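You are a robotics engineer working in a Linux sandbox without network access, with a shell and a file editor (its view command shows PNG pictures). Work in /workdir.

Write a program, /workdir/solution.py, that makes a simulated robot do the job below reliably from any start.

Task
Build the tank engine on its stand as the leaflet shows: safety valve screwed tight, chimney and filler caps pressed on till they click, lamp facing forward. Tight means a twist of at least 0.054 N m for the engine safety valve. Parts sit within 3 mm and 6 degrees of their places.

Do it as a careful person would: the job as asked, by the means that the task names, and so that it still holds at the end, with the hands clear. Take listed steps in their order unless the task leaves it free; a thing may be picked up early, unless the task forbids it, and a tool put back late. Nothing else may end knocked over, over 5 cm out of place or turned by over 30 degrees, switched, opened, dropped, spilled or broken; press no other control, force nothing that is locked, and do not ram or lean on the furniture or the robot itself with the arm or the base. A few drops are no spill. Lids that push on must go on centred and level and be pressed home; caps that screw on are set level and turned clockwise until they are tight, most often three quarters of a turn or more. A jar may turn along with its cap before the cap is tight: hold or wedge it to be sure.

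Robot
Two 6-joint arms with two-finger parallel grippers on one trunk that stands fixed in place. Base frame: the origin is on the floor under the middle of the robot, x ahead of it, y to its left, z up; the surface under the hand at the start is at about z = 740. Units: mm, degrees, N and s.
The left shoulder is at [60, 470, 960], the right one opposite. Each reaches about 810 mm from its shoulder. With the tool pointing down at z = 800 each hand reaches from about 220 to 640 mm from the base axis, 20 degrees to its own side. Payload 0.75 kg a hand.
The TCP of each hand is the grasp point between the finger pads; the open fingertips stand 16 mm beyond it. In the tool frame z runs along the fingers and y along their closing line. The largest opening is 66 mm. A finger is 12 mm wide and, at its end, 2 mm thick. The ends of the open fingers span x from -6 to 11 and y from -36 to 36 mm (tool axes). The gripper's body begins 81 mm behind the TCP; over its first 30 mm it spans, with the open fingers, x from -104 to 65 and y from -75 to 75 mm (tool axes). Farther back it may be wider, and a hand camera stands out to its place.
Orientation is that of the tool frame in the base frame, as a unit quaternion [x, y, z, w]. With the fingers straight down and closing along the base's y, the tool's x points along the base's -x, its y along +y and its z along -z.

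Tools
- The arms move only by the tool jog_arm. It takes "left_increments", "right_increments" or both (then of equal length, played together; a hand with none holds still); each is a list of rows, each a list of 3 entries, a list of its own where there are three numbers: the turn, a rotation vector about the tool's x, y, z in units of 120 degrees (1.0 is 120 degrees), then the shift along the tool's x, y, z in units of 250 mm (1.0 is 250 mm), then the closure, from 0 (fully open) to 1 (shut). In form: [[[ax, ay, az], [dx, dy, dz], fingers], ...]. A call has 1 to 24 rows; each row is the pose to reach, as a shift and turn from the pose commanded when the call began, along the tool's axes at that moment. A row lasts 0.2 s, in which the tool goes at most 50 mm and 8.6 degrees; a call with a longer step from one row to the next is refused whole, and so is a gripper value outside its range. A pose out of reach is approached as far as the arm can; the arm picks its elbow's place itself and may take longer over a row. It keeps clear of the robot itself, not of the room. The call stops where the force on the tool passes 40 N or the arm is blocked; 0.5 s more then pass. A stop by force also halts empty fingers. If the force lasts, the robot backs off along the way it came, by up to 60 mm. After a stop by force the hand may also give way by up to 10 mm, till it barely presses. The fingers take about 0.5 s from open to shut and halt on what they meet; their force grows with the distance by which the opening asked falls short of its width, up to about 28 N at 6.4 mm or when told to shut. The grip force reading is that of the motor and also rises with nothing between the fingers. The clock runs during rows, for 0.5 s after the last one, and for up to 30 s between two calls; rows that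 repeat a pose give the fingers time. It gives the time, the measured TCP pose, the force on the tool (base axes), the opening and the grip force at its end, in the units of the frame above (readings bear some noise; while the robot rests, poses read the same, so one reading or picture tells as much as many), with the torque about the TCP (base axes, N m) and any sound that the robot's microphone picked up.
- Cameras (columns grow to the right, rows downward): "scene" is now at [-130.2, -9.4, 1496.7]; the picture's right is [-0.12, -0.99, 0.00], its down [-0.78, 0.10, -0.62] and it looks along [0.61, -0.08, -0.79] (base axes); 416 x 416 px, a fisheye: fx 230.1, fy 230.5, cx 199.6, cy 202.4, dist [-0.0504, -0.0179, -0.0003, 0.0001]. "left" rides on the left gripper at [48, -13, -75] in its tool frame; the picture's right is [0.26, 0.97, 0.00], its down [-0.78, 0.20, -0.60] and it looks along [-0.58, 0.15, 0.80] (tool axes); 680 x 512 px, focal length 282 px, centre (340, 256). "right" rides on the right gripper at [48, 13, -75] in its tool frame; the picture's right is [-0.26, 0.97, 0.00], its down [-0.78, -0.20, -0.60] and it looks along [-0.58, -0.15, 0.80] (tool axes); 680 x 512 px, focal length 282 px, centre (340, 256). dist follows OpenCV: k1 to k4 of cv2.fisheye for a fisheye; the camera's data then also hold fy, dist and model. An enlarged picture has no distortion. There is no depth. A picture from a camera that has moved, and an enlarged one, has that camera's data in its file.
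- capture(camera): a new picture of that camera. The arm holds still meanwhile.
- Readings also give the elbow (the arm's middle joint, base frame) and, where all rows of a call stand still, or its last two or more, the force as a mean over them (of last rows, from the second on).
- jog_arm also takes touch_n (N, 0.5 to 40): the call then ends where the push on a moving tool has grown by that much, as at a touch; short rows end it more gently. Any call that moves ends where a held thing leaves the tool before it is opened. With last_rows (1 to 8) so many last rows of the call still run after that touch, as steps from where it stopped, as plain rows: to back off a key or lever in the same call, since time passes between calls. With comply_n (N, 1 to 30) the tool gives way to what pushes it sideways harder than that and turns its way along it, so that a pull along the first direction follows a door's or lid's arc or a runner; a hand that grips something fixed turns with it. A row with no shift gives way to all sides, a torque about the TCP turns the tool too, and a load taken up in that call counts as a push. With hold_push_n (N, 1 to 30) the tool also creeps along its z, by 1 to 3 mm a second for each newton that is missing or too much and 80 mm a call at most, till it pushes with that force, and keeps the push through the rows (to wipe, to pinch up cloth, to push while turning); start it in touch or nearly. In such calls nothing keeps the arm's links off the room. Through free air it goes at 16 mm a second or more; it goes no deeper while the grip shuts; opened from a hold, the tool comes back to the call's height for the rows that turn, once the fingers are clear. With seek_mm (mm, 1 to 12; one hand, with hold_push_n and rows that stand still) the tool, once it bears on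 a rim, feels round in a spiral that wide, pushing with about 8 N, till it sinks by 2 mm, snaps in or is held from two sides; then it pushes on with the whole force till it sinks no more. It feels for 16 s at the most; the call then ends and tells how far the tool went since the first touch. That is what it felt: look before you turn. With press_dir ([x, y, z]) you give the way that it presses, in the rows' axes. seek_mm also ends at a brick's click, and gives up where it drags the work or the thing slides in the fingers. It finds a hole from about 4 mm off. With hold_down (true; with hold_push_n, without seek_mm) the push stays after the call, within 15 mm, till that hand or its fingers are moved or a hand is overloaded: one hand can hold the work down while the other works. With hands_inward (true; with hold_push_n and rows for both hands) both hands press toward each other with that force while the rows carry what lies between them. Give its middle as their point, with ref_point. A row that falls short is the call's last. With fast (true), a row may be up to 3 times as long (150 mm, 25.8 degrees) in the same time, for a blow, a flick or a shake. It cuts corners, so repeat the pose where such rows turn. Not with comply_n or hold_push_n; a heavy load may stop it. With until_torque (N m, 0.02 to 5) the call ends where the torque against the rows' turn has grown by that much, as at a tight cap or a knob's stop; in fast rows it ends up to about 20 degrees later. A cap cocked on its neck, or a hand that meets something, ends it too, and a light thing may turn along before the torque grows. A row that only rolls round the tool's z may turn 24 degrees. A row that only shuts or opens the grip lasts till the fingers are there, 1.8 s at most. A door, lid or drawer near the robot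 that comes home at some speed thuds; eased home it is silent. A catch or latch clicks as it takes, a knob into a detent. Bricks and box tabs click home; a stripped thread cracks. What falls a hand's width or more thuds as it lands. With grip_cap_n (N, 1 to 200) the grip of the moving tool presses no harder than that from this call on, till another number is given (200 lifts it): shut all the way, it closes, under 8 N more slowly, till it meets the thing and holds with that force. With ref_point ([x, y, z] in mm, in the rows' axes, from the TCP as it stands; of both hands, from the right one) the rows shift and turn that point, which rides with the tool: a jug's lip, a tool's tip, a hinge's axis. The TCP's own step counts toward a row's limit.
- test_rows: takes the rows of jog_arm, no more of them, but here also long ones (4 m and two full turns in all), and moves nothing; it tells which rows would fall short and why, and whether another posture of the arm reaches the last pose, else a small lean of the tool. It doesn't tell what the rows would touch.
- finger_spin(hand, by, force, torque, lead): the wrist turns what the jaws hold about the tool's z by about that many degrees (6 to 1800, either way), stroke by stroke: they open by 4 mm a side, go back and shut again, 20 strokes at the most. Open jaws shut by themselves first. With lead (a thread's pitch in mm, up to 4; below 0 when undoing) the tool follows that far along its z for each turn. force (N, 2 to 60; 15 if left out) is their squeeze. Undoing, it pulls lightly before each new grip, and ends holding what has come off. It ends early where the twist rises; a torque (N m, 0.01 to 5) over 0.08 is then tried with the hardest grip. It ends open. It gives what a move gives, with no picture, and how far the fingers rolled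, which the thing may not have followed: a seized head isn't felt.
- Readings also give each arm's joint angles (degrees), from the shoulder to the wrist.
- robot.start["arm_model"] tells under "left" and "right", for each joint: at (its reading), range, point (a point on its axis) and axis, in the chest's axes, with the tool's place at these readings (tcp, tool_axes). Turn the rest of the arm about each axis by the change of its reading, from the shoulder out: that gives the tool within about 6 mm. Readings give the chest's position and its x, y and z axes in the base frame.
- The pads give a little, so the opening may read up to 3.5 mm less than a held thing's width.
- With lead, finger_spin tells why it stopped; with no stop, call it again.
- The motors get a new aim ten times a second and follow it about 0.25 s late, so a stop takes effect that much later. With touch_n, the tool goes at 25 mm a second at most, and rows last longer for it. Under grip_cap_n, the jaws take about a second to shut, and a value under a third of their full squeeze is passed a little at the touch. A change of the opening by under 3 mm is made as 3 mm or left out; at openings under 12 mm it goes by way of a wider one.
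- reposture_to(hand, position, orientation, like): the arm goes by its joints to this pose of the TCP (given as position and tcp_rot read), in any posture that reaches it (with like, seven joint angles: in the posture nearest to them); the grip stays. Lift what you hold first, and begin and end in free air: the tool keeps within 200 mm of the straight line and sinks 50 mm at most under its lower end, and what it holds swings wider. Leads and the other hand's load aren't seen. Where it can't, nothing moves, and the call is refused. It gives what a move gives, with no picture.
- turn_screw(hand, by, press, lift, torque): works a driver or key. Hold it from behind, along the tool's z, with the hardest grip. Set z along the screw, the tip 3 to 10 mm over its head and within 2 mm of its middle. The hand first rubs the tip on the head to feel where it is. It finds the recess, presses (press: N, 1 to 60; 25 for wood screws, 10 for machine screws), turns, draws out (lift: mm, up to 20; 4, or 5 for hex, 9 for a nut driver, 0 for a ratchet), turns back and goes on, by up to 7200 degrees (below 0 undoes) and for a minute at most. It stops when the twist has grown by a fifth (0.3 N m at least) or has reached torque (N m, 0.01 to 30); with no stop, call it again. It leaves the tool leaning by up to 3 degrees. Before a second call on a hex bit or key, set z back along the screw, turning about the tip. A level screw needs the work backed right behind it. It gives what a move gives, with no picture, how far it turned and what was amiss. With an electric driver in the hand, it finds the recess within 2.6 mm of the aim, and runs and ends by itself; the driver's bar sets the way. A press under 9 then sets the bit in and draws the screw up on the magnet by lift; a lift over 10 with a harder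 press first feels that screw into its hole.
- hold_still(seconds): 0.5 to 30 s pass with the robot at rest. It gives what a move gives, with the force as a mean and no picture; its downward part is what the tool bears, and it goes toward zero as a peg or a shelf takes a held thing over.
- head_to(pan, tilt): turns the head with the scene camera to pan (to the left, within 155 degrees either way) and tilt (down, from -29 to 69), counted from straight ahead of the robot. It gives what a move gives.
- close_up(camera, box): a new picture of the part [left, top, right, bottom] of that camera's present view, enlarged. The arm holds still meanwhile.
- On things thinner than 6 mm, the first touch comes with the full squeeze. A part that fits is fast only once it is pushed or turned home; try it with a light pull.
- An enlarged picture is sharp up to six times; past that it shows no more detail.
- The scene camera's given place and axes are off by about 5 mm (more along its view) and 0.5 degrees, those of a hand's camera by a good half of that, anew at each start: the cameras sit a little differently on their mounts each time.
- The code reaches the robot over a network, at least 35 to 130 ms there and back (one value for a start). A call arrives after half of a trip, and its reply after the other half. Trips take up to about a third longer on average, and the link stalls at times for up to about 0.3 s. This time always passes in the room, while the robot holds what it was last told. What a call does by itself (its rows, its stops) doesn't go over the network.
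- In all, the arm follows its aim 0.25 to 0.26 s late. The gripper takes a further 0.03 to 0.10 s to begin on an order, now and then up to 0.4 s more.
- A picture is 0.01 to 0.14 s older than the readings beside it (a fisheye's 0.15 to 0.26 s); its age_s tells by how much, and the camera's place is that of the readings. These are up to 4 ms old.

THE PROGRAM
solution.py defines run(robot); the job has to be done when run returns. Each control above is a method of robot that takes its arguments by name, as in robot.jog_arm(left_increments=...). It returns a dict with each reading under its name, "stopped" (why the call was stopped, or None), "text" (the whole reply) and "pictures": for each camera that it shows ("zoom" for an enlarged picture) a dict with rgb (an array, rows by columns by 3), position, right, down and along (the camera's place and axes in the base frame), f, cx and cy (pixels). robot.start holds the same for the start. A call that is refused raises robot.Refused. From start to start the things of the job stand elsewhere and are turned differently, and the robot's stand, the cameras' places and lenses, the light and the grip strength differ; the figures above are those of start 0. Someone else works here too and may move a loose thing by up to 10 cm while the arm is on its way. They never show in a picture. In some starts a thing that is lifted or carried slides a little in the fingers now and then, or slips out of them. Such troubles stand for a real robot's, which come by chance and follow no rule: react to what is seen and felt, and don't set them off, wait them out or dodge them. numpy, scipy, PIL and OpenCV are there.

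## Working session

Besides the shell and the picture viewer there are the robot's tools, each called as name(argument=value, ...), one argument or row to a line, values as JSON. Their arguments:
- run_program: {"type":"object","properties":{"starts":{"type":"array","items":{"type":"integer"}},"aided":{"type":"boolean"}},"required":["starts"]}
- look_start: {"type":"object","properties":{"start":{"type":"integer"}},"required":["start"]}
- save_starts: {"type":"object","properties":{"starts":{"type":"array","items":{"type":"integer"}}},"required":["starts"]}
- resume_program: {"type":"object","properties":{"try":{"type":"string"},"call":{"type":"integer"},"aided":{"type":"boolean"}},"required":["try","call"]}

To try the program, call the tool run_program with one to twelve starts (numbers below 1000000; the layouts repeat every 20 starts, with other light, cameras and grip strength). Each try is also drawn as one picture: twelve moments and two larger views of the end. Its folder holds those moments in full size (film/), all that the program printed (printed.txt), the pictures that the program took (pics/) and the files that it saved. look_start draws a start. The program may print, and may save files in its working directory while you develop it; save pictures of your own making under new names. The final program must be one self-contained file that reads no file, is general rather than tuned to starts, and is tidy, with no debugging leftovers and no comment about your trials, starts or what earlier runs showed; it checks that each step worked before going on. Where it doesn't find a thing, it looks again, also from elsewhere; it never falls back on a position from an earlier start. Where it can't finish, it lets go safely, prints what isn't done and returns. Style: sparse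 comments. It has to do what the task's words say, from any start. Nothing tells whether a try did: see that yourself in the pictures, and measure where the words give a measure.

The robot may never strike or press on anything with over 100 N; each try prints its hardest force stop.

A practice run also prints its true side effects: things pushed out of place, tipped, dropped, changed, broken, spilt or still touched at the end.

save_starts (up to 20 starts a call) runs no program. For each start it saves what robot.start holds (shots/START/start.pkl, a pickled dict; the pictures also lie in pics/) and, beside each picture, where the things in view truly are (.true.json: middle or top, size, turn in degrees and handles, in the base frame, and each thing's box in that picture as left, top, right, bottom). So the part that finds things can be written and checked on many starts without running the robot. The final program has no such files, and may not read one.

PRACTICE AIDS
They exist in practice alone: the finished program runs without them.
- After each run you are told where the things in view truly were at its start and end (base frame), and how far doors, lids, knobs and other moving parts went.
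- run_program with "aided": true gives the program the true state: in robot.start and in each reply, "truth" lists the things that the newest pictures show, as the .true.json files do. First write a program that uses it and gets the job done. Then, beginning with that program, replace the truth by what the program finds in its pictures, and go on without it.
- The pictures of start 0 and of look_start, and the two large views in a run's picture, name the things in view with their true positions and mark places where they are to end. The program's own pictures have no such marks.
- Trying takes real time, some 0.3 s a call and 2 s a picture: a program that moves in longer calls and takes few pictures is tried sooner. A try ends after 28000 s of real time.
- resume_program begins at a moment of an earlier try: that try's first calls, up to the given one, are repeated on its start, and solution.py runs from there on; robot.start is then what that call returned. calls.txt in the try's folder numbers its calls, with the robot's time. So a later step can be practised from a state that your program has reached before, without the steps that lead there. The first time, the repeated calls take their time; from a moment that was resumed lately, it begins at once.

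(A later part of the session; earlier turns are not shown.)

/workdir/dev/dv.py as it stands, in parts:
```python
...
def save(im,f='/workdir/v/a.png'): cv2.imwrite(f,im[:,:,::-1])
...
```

View /workdir/v/ends.png

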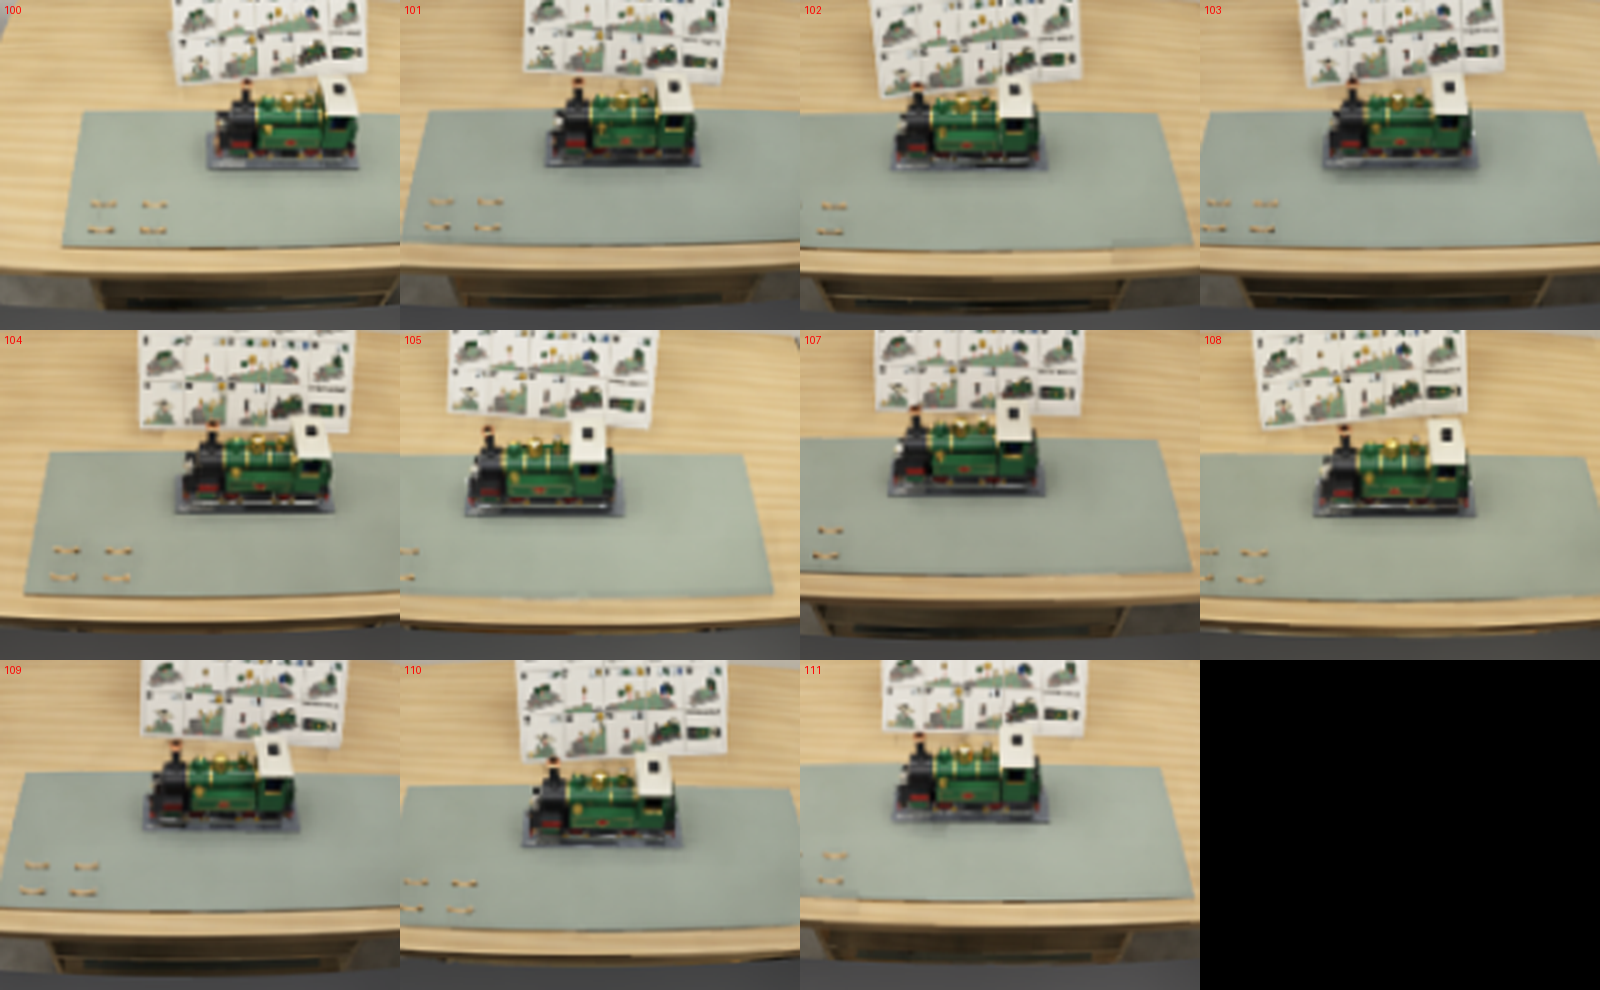

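```bash
cd /workdir; python3 - <<'EOF'
from PIL import Image, ImageDraw
import glob
ps=sorted(glob.glob('runs/039_start106/pics/*.png'),key=lambda p:int(p.split('/')[-1].split('_')[0]))
print([p.split('/')[-1][:-4] for p in ps if 270<int(p.split('/')[-1].split('_')[0])<331])
sel=[p for p in ps if 288<int(p.split('/')[-1].split('_')[0])<338 and 'scene' not in p][-8:]+[p for p in ps if p.split('/')[-1][:3] in('412','414','417','418')]
M=Image.new('RGB',(4*400,3*301))
for i,p in enumerate(sel):
    im=Image.open(p).convert('RGB').resize((400,301)); ImageDraw.Draw(im).text((4,4),p.split('/')[-1],fill='red'); M.paste(im,(i%4*400,i//4*301))
M.save('v/a.png')
EOF
sed -n '270,296p' runs/039_start106/calls.txt | cut -c1-60 | tr '\n' ';'; sed -n '/def put_back/,/def fetch/p' src/i_build.py
```

```text
['273_right', '274_zoom', '284_right', '285_zoom', '288_right', '289_zoom', '295_left', '296_zoom', '309_left', '310_zoom', '312_left', '313_zoom', '321_left', '330_left']
270 481.8 s jog_arm;271 482.7 s jog_arm;272 483.9 s jog_arm;273 485.8 s jog_arm;274 485.8 s capture;275 485.9 s close_up;276 494.6 s jog_arm;277 494.7 s capture;278 494.8 s close_up;279 496.4 s jog_arm;280 497.4 s jog_arm;281 499.4 s jog_arm;282 501.3 s jog_arm;283 505.5 s jog_arm;284 509.5 s jog_arm;285 509.5 s capture;286 511.0 s jog_arm;287 512.6 s jog_arm;288 513.9 s jog_arm;289 515.5 s jog_arm;290 516.5 s jog_arm;291 517.4 s jog_arm;292 518.6 s jog_arm;293 520.1 s jog_arm;294 520.2 s capture;295 522.5 s jog_arm;296 526.5 s jog_arm;    def put_back(self, arm):
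        """Puts the held part down where it was taken from, however it sits in the fingers."""
        there = arm.load.at(self.taken_at @ arm.load.local)
        sunk = min(gap_below(there, [self.scene.bench, self.scene.table]), 0)
        self.put_down(arm, shift(0, 0, -sunk) @ there.T, insist=True)

    # ---- putting a part on the engine

    def insert(self, arm, name, target):
        """Lowers the held part into its seat, makes it fast and lets go; False if it is still in the hand."""
        part, drops = arm.load, SEATS[name].drops
        rest = inv(self.seat_pose(name) @ shift(0, 0, drops[-1][2])) @ target
        aside = RANDOM.normal(0, 0.7, 2) * (self.misses > 0) + [0, 0.8 * (part.kind == "chassis")]

        def tool_at(forward, up):
            return self.seat_pose(name) @ shift(forward + aside[0], aside[1], up) @ rest @ inv(part.local)

        self.scene.travel(arm, tool_at(drops[0][0], drops[0][1] + RUN))
        if not self.check_load(arm):
            return False
        span = 0 if part.kind in (*ROUND, "lamp") else np.minimum(0.6 * part.shape.high, 45) * [1, 1, 0]
        feet = apply(part.local, np.array([[1], [-1]]) * span + UP * part.shape.low[2] * (part.kind != "wheelset"))
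        for forward, high, low in drops:
            arm.settle(tool_at(forward, high), -UP, feet, 1 if forward else 0.5)
            if not arm.lower(tool_at(forward, low), feet.mean(0), 2 if part.kind in FASTENED else 3):
                self.scene.lift(arm, tool_at(forward, drops[0][1] + RUN))
                self.misses += 1
                raise Setback(f"the {name} didn't go down")
        if part.kind == "chassis" and norm(arm.short_of(tool_at(0, low), PAD)[:2]) > 1.5:
            arm.move(tool_at(0, low), pace=3)
        self.make_fast(arm, name, 1200)
        return True

    def make_fast(self, arm, name, degrees):
        """Screws or presses the held part on, where it is one that needs it, and lets go."""
        part = arm.load
        try:
            if part.kind == "valve":
                self.screw(arm, name, degrees)
            elif part.kind == "chimney" or part.kind == "cap" and self.may_press(arm, name):
                self.press(arm, name, part.local[:3, 3])
        finally:
            self.release(arm)

    def may_press(self, arm, name):
        """Whether a cap is held firmly and level, with room for the hand to follow it home."""
        cap, home = arm.load, nearest_twin("cap", self.seat_pose(name), arm.load.T)
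        firm = norm(cap.middle - apply(arm.tool.T, PAD)) < 3.2 and angle(cap.T[:3, 2], UP) < 4
        return firm and hand_gaps((home @ inv(cap.local))[None], arm.width + DROP_SPARE, self.scene.obstacles())[0] > 1.2

    def press(self, arm, name, point):
        """Presses a part home, a little toward the engine's middle line so as not to tip the engine."""
        aside = apply(inv(self.scene.bench.T), self.seat_pose(name)[:3, 3])[1]
        arm.press(unit(-UP - aside / 250 * self.scene.bench.T[:3, 1]), point)

    def poke(self, cap, name, count=2500):
        """Presses a cap home with the shut fingertips; returns the arm, or None if the cap turns out to lie otherwise."""
        scene, top = self.scene, shift(0, 0, cap.shape.high[2])
        R = rot(RANDOM.normal(0, 14, (count, 3)) * [1, 1, 0]) @ about("z", RANDOM.uniform(0, 360, count)) @ DOWN
        tips = TIP - np.clip(R[:, 2, :2] * 10, -1, 1) @ [[4, 0, 0], [0, 1, 0]]
        T = frame(R, (self.seat_pose(name) @ top)[:3, 3] - np.einsum("nij,nj->ni", R, tips))
        cost = np.array([strain(arm, T, 12) for arm in scene.arms]) + 5 * np.abs(R[:, 2, 0])
        able = np.isfinite(cost).any(0)
        cost[:, able] += crowding(hand_gaps(T[able], 0, scene.obstacles(cap)) - 1)
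        k, i = np.unravel_index(cost.argmin(), cost.shape)
        if not np.isfinite(cost[k, i]):
            raise Setback(f"no hand gets at the {name}")
        arm, assumed = scene.arms[k], self.seat_pose(name)
        arm.opening = 0
        scene.travel(arm, shift(0, 0, HOVER) @ T[i])
        if not scene.confirm(arm, scene.look(arm), cap) or self.socket_of(cap) != name:
            return None
        home = self.seat_pose(name) @ inv(assumed) @ T[i]
        arm.settle(shift(0, 0, 9) @ home, -UP, tips[i][None], 0.7)
        arm.creep(shift(0, 0, 2) @ home, tips[i], -UP)
        self.press(arm, name, tips[i])
        arm.move(shift(0, 0, HOVER) @ home, pace=9)
        return arm

    def screw(self, arm, name, degrees):
        """Turns the held valve clockwise, stroke by stroke, with a grip that slips once the valve is tight."""
        part, foot = arm.load, arm.load.T[:3, 3]
        height = np.clip(apply(inv(self.seat_pose(name)), foot)[2], 0, 5)
        poses = turned(turned(arm.tool.T, swing(part.T[:3, 2], UP), foot), about("z", np.arange(70, -61, -5)), foot)
        free = np.isfinite(strain(arm, poses, 0, slack=3)) & (hand_gaps(shift(0, 0, -height) @ poses, 26, self.scene.obstacles()) > 3)
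        first, last = 14 - np.argmin(np.r_[free[13::-1], False]), 14 + np.argmin(np.r_[free[15:], False])
        if last - first < 5:
            raise Setback("there is no room to turn the valve")
        begin, done, bias = 14, 0, np.zeros(3)
        arm.grip(0, grip_cap_n=VALVE_GRIP)
        for _ in range(45):
            end = min(last, begin + (degrees - done) // 5)
            arm.move(*shift(bias - 1.5 * UP) @ poses[begin:end + 1], pace=12)
            sunk = min(PITCH * (end - begin) / 72, height)
            done, height, poses, begin = done + 5 * (end - begin), height - sunk, shift(0, 0, -sunk) @ poses, first + 2
            if done >= degrees:
                break
            arm.grip(26)
            for back in (end, begin, begin):
                arm.move(*shift(bias) @ poses[first:back + 1][::-1], *shift(bias) @ poses[first + 1:begin + 1], pace=25)
                miss = arm.short_of(poses[begin], PAD)
                bias += 0.7 * miss
                if norm(miss * [1, 1, 0.5]) < 1.3:
                    break
            arm.grip(0)
            if abs(arm.width - self.held_width) > 3:
                raise Setback("the fingers missed the valve")

    def retake(self, part, name):
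        """Takes hold of a part in its socket to screw or press it on; returns the arm, or None if it turns out to lie otherwise."""
        leg, height = self.planner(part, name).in_place(), (inv(self.seat_pose(name)) @ part.T)[2, 3]
        if leg is None:
            raise Setback(f"no hand gets at the {name}")
        if not self.take(part, leg, VALVE_GRIP if part.kind == "valve" else 200):
            return None
        self.make_fast(leg.arm, name, 90 if height < 1 else 450 + 240 * int(height))
        return leg.arm

    def fasten(self, part, name):
        """Works on a part that stands in its socket; True if it is fast and seated then."""
        self.straighten(part)
        before, arm = part.T, (self.poke if part.kind == "cap" else self.retake)(part, name)
        if arm is None:
            return False
        if part.kind != "valve":
            if not self.robot.clicked:
                raise Setback(f"the {name} didn't click")
            return self.seated(arm, part, name)
        # These strokes turn a loose valve's hexagon by half a face.
        part.T = nearest_twin(part.kind, part.T, before)
        return self.seated(arm, part, name) and abs((heading(part.T) - heading(before) + 30) % 60 - 30) < 12

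    def seated(self, arm, part, name):
        """Looks, from more than one side if need be, whether a part has come to rest in its seat."""
        scene, views, others = self.scene, [], self.scene.things(part)
        part.sights, part.rivals = [], []
        for attempt in range(3):
            if attempt or part.kind in ("lamp", "valve"):
                arm = scene.peer(part, toward=-UP - scene.bench.T[:3, 0] if part.kind == "lamp" else None)
            view = scene.look(arm)
            seat = nearest_twin(part.kind, self.seat_pose(name), part.T)
            body = part.at(seat)
            views.append(arm.close_up(view, body))
            part.sights.append(body.middle - view.eye)
            fit(views, [body], {body: leeway(2, 3)}, others, (4, 2, 1), guesses=200)
            for span, step in {"lamp": [(180, 20), (12, 2)], "valve": [(30, 4)]}.get(part.kind, ()):
                spin(views, body, others, span, step)
            if evidence(views, body, others).match > 0.52:
                part.T = body.T
                home = alike(part.kind, body.T, seat, TOLERANCES.get(part.kind, 2.2), 3.8)
                if attempt or home and angle(part.sights[-1], -UP) > 15:
                    return home
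            elif attempt:
                break
        scene.confirm(arm, view, part)
        return False

    def adopt(self, part, name):
        """Counts a seated part to the engine."""
        seen = nearest_twin(part.kind, part.T, self.seat_pose(name))
        part.carrier, self.fitted[name] = self.fitted[SEATS[name].on], part
        part.T = seen if SEATS[name].on == "stand" else self.seat_pose(name)
        self.scene.loose.remove(part)
        self.scene.built.append(part)
        self.robot.clicked = False

    def mend_wheelsets(self):
        """Looks at the wheelsets anew, and puts back one that has left its seat."""
        for name in set(WHEELSETS) & set(self.fitted):
            part = self.fitted[name]
            arm = self.scene.peer(part)
            del self.fitted[name]
            self.scene.built.remove(part)
            self.scene.loose.append(part)
            part.carrier, part.local = None, part.T
            if self.seated(arm, part, name):
                self.adopt(part, name)
        for name in WHEELSETS:
            if name not in self.fitted:
                self.bring(name)

    # ---- the order of things

    def deliver(self, arm, name, early):
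        """Takes the held part a step on; True if it is fast and seated then."""
        part = arm.load
        due = part.kind == SEATS[name].kind
        leg = self.planner(part, name if due else None).first_leg(early=early or not due or self.misses > 1)
        if leg is None or self.doubts > 3:
            self.shunned.append((arm, self.taken_at))
            self.put_back(arm)
        elif not leg.final:
            balked = self.misses > 1
            self.put_down(arm, leg.target)
            if balked and not arm.load:
                put_in_doubt(part)
                if part.kind == "chassis":
                    self.mend_wheelsets()
        elif self.insert(arm, name, leg.target) and (part.kind not in ("cap", "chimney") or self.robot.clicked):
            return self.seated(arm, part, name) and part.kind != "valve"
        return False

    def fetch(self, parts, name, early):
```

View /workdir/v/a.png

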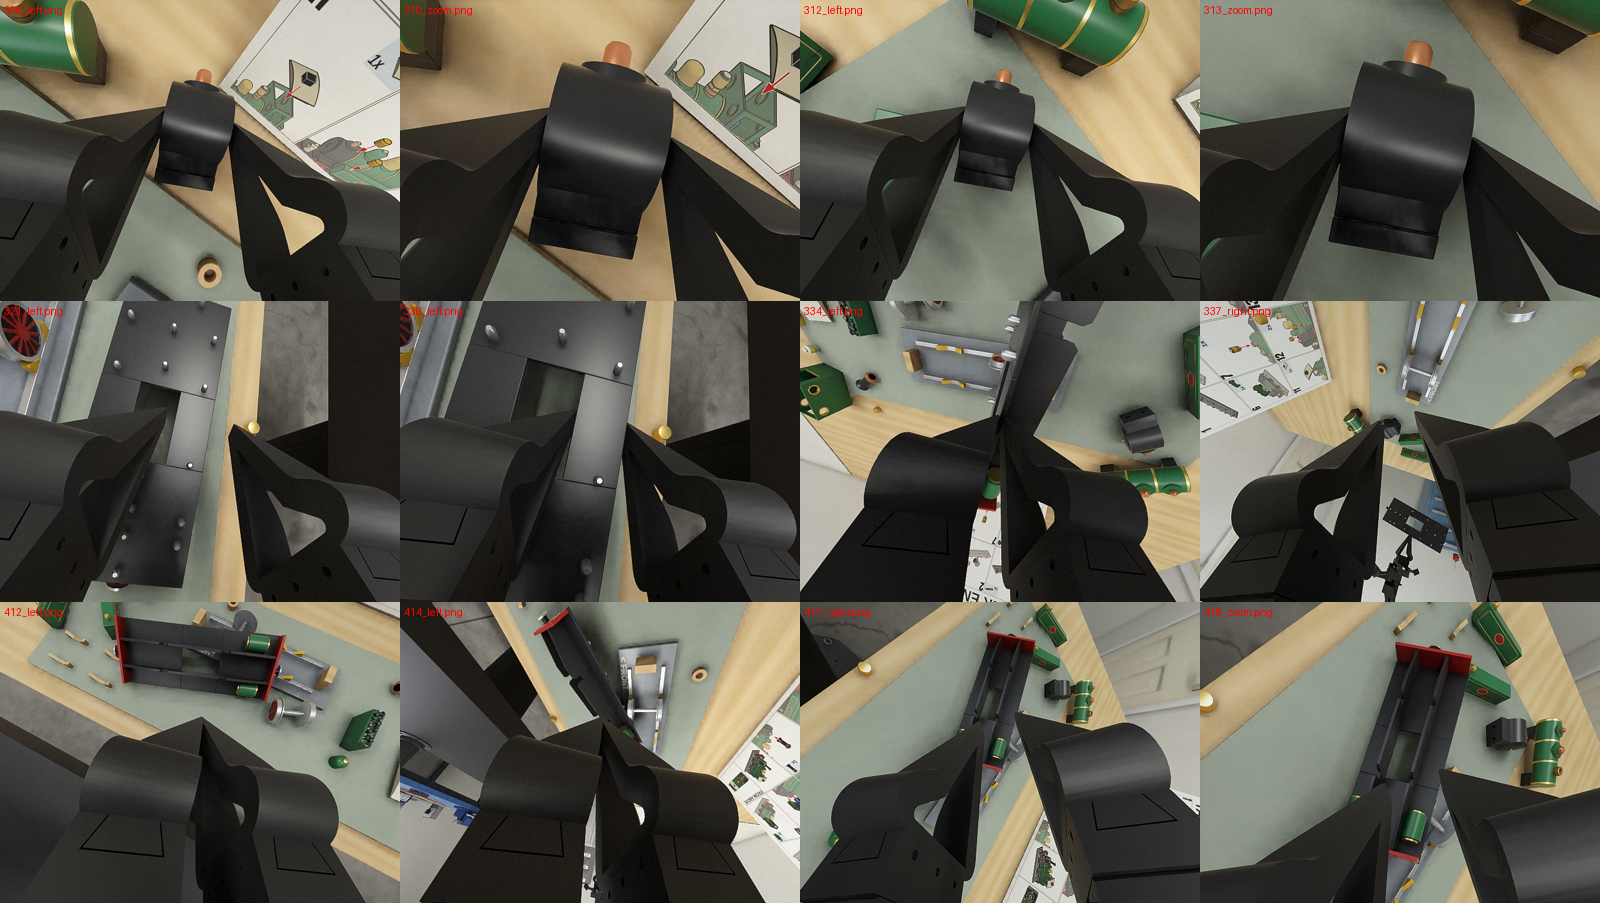

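```bash
cd /workdir; ls -d runs/0[2-3]*_start* | wc -l; grep -H -E "chassis:" runs/0[2-3]*_start*/printed.txt | cut -c1-170 | uniq -c | head -30; grep -n "def chassis" -A22 src/c_models.py; grep -n "def travel" -A62 src/g_scene.py; grep -n "def lift" -A16 src/g_scene.py
```

```text
113
      1 runs/039_start106/printed.txt:chassis: the chassis slipped out of the fingers
      1 runs/039_start106/printed.txt:chassis: the chassis isn't in sight
     12 runs/039_start106/printed.txt:chassis: there is no way to bring the chassis to its place
51:def chassis():
52-    pieces = [(box(36.0, 120.0, -46.0, 46.0, -2.8, 0), BLACK), (box(-120.0, -26.0, -46.0, 46.0, -2.8, 0), BLACK)]
53-    for s in SIDES:
54-        y = s * 16.0, s * 19.0
55-        pieces += [(box(-26.0, 36.0, s * 16.0, s * 46.0, -2.8, 0), BLACK),
56-                   (box(s * 116.0, s * 120.0, -45.0, 45.0, -27.0, -2.8), RED),
57-                   (lathe([(3.9, s * 120.0), (3.9, s * 127.0)], (0, 0, -15.0), "x", 12), BLACK),
58-                   (lathe([(9.0, s * 127.0), (9.0, s * 128.5)], (0, 0, -15.0), "x", 20), STEEL),
59-                   (box(-51, 47, *y, -22.5, -2.8), BLACK), (box(-43, 39, *y, -35, -22.5), BLACK),
60-                   (lathe([(8.5, 72.2), (8.5, 99.7)], (0, s * 32.0, -17.0), "x", 16), GREEN)]
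61-        pieces += [(prism([(slot, -2.8), (e * 116.0, -2.8), (e * 116.0, -24), (e * 71, -35.0), (slot, -35.0)], *y), BLACK)
62-                   for e, slot in ((1, 47), (-1, -51))]
63-    return pieces + [(lathe([(2.5, 0), (2.5, 5.3), (1.4, 7.1)], (x, y, 0), sides=12), STEEL) for x, y in FOOTPLATE_PINS]
64-
65-
66-def toolbox():
67-    return [(box(-15.0, 15.0, -7.5, 7.5, 0, 15.6), RED), (box(-15.5, 15.5, -8.0, 8.0, 15.6, 17.6), BLACK)] + holes(3.2, (8, 0), (-8, 0))
68-
69-
70-def tank():
71-    badge = lathe([(1, -10.7), (1, 10.7)], axis="y", sides=20) * [9.7, 1, 6.0] + [0, 0, 14.8]
72-    return [(box(-52.5, 52.5, -10.5, 10.5, 0, 29.0), GREEN), (badge, RED),
73-            (lathe([(3.85, 29.0), (3.85, 34.4), (3.1, 36.0)], (40.0, 0, 0), sides=16), BRASS)] + holes(3.2, (32.5, 0), (-32.5, 0))
183:    def travel(self, arm, goal):
184-        self.park(next(other for other in self.arms if other is not arm))
185-        self.steady(arm)
186-        if arm.overloaded:
187-            self.relieve(arm)
188-        arm.follow(self.route(arm, arm.within_reach(goal, 600)))
189-
190-    def peer(self, aim, distance=140, toward=None, arms=None, count=4000):
191-        """Takes a hand, and returns it, to where its camera sees a body well: along a direction or else aslant and anew."""
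192-        points = apply(aim.T, aim.shape.skin(40)[0]) if aim.shape else aim.middle[None]
193-        distance += 1.2 * aim.shape.radius if aim.shape else 0
194-        R = about("z", RANDOM.uniform(0, 360, count)) @ rot(RANDOM.normal(0, 21, (count, 3)) * [1, 1, 0]) @ DOWN
195-        away = RANDOM.uniform(1, 2.2, count)
196-        rays = unit(RANDOM.uniform([-0.3, -0.6, 1], [0.3, -0.3, 1], (count, 3))) * distance * away[:, None]
197-        found = []
198-        for arm in arms or self.arms:
199-            T = frame(R, aim.middle - np.einsum("nij,nj->ni", R, apply(arm.camera.local, rays)))
200-            q, eyes = arm.joints(T), (T @ arm.camera.local)[:, :3, 3]
201-            sights = aim.middle - eyes
202-            cost = np.abs(q - arm.q).max(1) / 60 + 2 * away + np.where(joint_room(q) > 6, 0, np.inf)
203-            cost += np.abs(angle(sights, -UP) - 38) / 12 if toward is None else angle(sights, toward) / 8
204-            for seen in aim.sights[-3:]:
205-                cost += 5 * np.maximum(1 - angle(sights, seen) / 50, 0)
206-            best = np.argsort(cost)[:200]
207-            best = best[np.isfinite(cost[best]) & (hand_gaps(T[best], arm.opening, self.obstacles(), 25.0) > 20)]
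208-            found += [(cost[i] - 6 * in_sight(eyes[i], points, self.things(aim), 5).mean(), arm, T[i]) for i in best[:30]]
209-        if not found:
210-            raise Setback(f"no hand gets a view of the {aim.kind}")
211-        _, arm, goal = min(found, key=lambda f: f[0])
212-        self.travel(arm, goal)
213-        return arm
214-
215-    # ---- the head's camera
216-
217-    def overview(self):
218-        """The whole table, joined from enlarged pictures, with the arms out of the way."""
219-        for arm in self.arms:
220-            self.park(arm)
221-        if self.head is None:
222-            self.robot.head_to(pan=0, tilt=50)
223-        picture = self.robot.capture(camera="scene")["pictures"]["scene"]
224-        given = Camera(pose_of(picture))
225-        area = np.stack(np.meshgrid(np.arange(230, 830, 20), np.arange(-690, 600, 20), [740, 830]), -1).reshape(-1, 3)
226-        flat = apply(inv(given.T), area)
227-        flat = flat[:, :2] / flat[:, 2:]
228-        slant = np.arctan(norm(flat))
229-        bent = slant * np.polyval([*picture.get("dist", [])[::-1], 1], slant ** 2)
230-        pixels = unit(flat) * bent[:, None] * picture["f"] + [picture["cx"], picture["cy"]]
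231-        tiles = []
232-        for cell in np.unique((pixels - pixels.min(0)) // 64, axis=0):
233-            corner = np.clip(pixels.min(0) + 64 * cell - 3, 0, np.array(picture["rgb"].shape[1::-1]) - 70).astype(int)
234-            zoom = self.robot.close_up(camera="scene", box=[*corner.tolist(), *(corner + 70).tolist()])["pictures"]["zoom"]
235-            tiles.append(view_of(zoom, Camera(pose_of(zoom))))
236-        view = mosaic(tiles, given, 1100, flat.min(0), flat.max(0))
237-        view.screens = [Body("shroud", SHAPES["shroud"], arm.tool.T) for arm in self.arms]
238-        view.camera = self.head = self.head or given
239-        return view
240-
241-    def find_fixtures(self):
242-        for _ in range(3):
243-            self.head = None
244-            view = self.overview()
245-            self.bench = find_bench(view, 749)
164:    def lift(self, arm, goal):
165-        if arm.overloaded:
166-            self.relieve(arm)
167-        else:
168-            arm.move(goal, pace=8)
169-
170-    def steady(self, arm):
171-        """Has an arm that was stopped rise clear and get in step again."""
172-        if not arm.in_step:
173-            if self.bench and not arm.overloaded:
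174-                arm.slide(arm.short_of(arm.within_reach(shift(0, 0, 45) @ arm.tool.T, 596), PAD), pace=10)
175-            arm.get_in_step()
176-
177-    def park(self, arm):
178-        self.steady(arm)
179-        q = joints_for(arm.hand, frame(DOWN, SHOULDER[arm.hand] * [1, 1.15, 1] + [280, 0, 70]))
180-        if norm(q - arm.q) > 8:
```

```bash
cd /workdir; cat runs/039_start106/pics/330_left.json | tr -d ' \n' | cut -c1-400; echo; cat runs/039_start106/pics/334_left.json | tr -d ' \n' | cut -c1-400; echo;  grep -n "def move" -A45 src/f_arm.py; grep -n "def jog" -A40 src/f_arm.py;  grep -n "def grip" -A14 src/f_arm.py; grep -n "def creep" -A24 src/f_arm.py
```

```text
{"position":[332.6,52.5,891.0],"right":[-0.9768,-0.1312,0.1694],"down":[-0.1546,0.9791,-0.1328],"along":[-0.1484,-0.156,-0.9766],"f":281.8,"cx":340.0,"cy":256.0,"age_s":0.023}

{"position":[390.4,122.2,1030.0],"right":[-0.0817,0.95,-0.3015],"down":[0.7246,0.2643,0.6364],"along":[0.6842,-0.1665,-0.71],"f":281.8,"cx":340.0,"cy":256.0,"age_s":0.03}

207:    def move(self, *poses, **options):
208-        self.follow(self.line(*poses), **options)
209-
210-    def slide(self, step, pace=4.0):
211-        """Shifts the command without turning it; small turns come in jumps."""
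212-        count = int(np.clip(round(norm(step) / pace), 1, 20))
213-        self.jog(frame(p=np.vstack([between(np.zeros(3), step, count), step])) @ self.command)
214-        self.intent = self.q
215-
216-    def short_of(self, T, point):
217-        return apply(T, point) - apply(self.tool.T, point)
218-
219-    def creep(self, T, point, way):
220-        """Goes on along a way, in short steps, till a point of the tool is where a pose has it or bears on something.
221-
222-        Returns what is left of the way. It steers only a little, as a joint that had to turn back would stick."""
223-        left, stalled = self.short_of(T, point) @ way, 0
224-        for _ in range(14):
225-            if left < 0.9 or stalled > 7:
226-                break
227-            along, aside = min(left, 5.5), self.short_of(T, point) - left * way
228-            self.slide(along * way + unit(aside) * min(norm(aside), 0.12 * along))
229-            gained = left - self.short_of(T, point) @ way
230-            left, stalled = left - gained, stalled + max(along - gained, 2) if gained < 0.5 * along else 0
231-        return left
232-
233-    def stir(self, T, point):
234-        """Leans lightly on what a point of the tool has met above a pose, and feels round in a spiral; True once it sinks."""
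235-        height, start = -self.short_of(T, point)[2], RANDOM.uniform(0, 360)
236-        for turns in between(0, 4, 96).reshape(8, -1):
237-            ring = about("z", start + 360 * turns)[:, 0] * (2 + turns[:, None])
238-            self.follow(self.joints(self.within_reach(frame(p=ring + (height - 6) * UP) @ T)), pace=2.5)
239-            if -self.short_of(T, point)[2] < max(height - 3, 1.5):
240-                self.move(shift(-self.short_of(T, point) - UP) @ T, pace=2.5)
241-                return True
242-        return False
243-
244-    def lower(self, T, point, tolerance):
245-        """Creeps down to a pose, feeling for the way where it meets something; False if it stays too high."""
246-        for attempt in range(5):
247-            if self.creep(T, point, -UP) < tolerance:
248-                return True
249-            if attempt == 4 or not self.stir(T, point):
250-                return False
251-
252-    def settle(self, T, way, points, tolerance):
154:    def jog(self, poses, **options):
155-        """Commands poses, a row each; more rows where the elbow is nearly straight, as its friction reads as a force there."""
156-        poses = np.vstack([self.command[None], poses])
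157-        elbow = joints_for(self.hand, poses)[:, 2]
158-        steps, paces = inv(poses[:-1]) @ poses[1:], np.interp(np.minimum(elbow[:-1], elbow[1:]), *ELBOW_PACE)
159-        counts = np.max([np.abs(np.diff(elbow)) / paces, norm(steps[:, :3, 3]) / 49, norm(rotvec(steps[:, :3, :3])) / 8.4], 0) + 1
160-        poses = np.vstack([straight(A, B, int(count)) for A, B, count in zip(poses, poses[1:], counts)])
161-        for chunk in np.array_split(poses, -(-len(poses) // 24)):
162-            rows = [[(rotvec(D[:3, :3]) / 120).tolist(), (D[:3, 3] / 250).tolist(), 1 - self.opening / OPEN]
163-                    for D in inv(self.command) @ chunk]
164-            self.call("jog_arm", **{self.hand + "_increments": rows}, **options)
165-            self.command = chunk[-1]
166-            if self.reply["stopped"] or "out of reach" in self.reply["text"]:
167-                self.command, self.intent, self.in_step = forward(self.hand, self.q), self.q, False
168-                raise Setback(f"the {self.hand} arm stopped: {self.reply['stopped'] or 'out of reach'}")
169-
170-    @property
171-    def payload(self):
172-        return WEIGHTS.get(self.load.kind, 0.02) if self.load else 0
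173-
174-    @property
175-    def overloaded(self):
176-        return overload(self.hand, self.q, self.payload) > 0.4
177-
178-    def follow(self, path, pace=45.0):
179-        """Runs along a fine path of joint angles at so many mm a row."""
180-        held, side = [self.intent], [self.side]
181-        for q in path:
182-            side.append(np.where((q - held[-1]) * side[-1] < -NEGLIGIBLE, -side[-1], side[-1]))
183-            held.append(np.where((q - held[-1]) * side[-1] > 0, q, held[-1]))
184-        held, side = np.array(held), np.array(side)
185-        self.trim *= np.exp(-(norm(held[-1] - held[0]) / 30) ** 2)
186-        aims = held + self.trim + offsets(self.hand, held, side, self.payload)
187-        aims[0] = joints_for(self.hand, self.command)
188-        steps = forward(self.hand, aims)
189-        steps = inv(steps[:-1]) @ steps[1:]
190-        travel = norm(np.diff(forward(self.hand, held)[:, :3, 3], axis=0))
191-        rise = -np.diff(held[:, 1]) / np.interp(overload(self.hand, held[1:], self.payload), *SHOULDER_PACE)
192-        rows = np.max([norm(steps[:, :3, 3]) / 44, norm(rotvec(steps[:, :3, :3])) / 7.8, travel / pace, rise], 0)
193-        rows = np.r_[0, np.cumsum(rows + 1e-6)]
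194-        marks = np.r_[between(0, max(rows[-1] - max(0.3, min(4.5 / pace, 0.7)), 0.5 * rows[-1]), int(rows[-1]) + 1), rows[-1], rows[-1]]
285:    def grip(self, opening, **options):
286-        self.opening = float(np.clip(opening, 0, OPEN))
287-        self.jog(np.array([self.command] * 2), **options)
288-
289-    def get_in_step(self):
290-        """Commands the present posture anew, in free air, after which the commanded pose is known."""
291-        q = self.q + offsets(self.hand, self.q, 0, self.payload)
292-        self.command = forward(self.hand, q)
293-        self.call("reposture_to", hand=self.hand, position=self.command[:3, 3].tolist(),
294-                  orientation=Rotation.from_matrix(self.command[:3, :3]).as_quat().tolist(),
295-                  like=np.insert(q * MIRROR[self.hand], 2, 0).tolist())
296-        self.intent, self.trim, self.in_step = self.q, np.zeros(6), True
297-
298-    def view(self):
299-        self.picture = self.robot.capture(camera=self.hand)["pictures"][self.hand]
219:    def creep(self, T, point, way):
220-        """Goes on along a way, in short steps, till a point of the tool is where a pose has it or bears on something.
221-
222-        Returns what is left of the way. It steers only a little, as a joint that had to turn back would stick."""
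223-        left, stalled = self.short_of(T, point) @ way, 0
224-        for _ in range(14):
225-            if left < 0.9 or stalled > 7:
226-                break
227-            along, aside = min(left, 5.5), self.short_of(T, point) - left * way
228-            self.slide(along * way + unit(aside) * min(norm(aside), 0.12 * along))
229-            gained = left - self.short_of(T, point) @ way
230-            left, stalled = left - gained, stalled + max(along - gained, 2) if gained < 0.5 * along else 0
231-        return left
232-
233-    def stir(self, T, point):
234-        """Leans lightly on what a point of the tool has met above a pose, and feels round in a spiral; True once it sinks."""
235-        height, start = -self.short_of(T, point)[2], RANDOM.uniform(0, 360)
236-        for turns in between(0, 4, 96).reshape(8, -1):
237-            ring = about("z", start + 360 * turns)[:, 0] * (2 + turns[:, None])
238-            self.follow(self.joints(self.within_reach(frame(p=ring + (height - 6) * UP) @ T)), pace=2.5)
239-            if -self.short_of(T, point)[2] < max(height - 3, 1.5):
240-                self.move(shift(-self.short_of(T, point) - UP) @ T, pace=2.5)
241-                return True
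242-        return False
243-
```

```bash
cd /workdir; cmp solution.py runs/039_start100/solution.py && echo same; cat > /tmp/last.py <<'EOF'
import sys, glob, json, numpy as np
from PIL import Image, ImageDraw
run=sys.argv[1]; S=sys.argv[2:]
M=Image.new('RGB',(4*450,-(-len(S)//4)*339))
for i,s in enumerate(S):
    ps=sorted(glob.glob(f'runs/{run}_start{s}/pics/*_right.png')+glob.glob(f'runs/{run}_start{s}/pics/*_left.png'),key=lambda p:int(p.split('/')[-1].split('_')[0]))
    im=Image.open(ps[-1]).convert('RGB').resize((450,339),Image.LANCZOS)
    ImageDraw.Draw(im).text((4,4),s,fill='red'); M.paste(im,(i%4*450,i//4*339))
M.save('v/a.png')
EOF
python3 /tmp/last.py 039 100 101 102 103 104 105 107 108 109 110 111
```

```text
same
```

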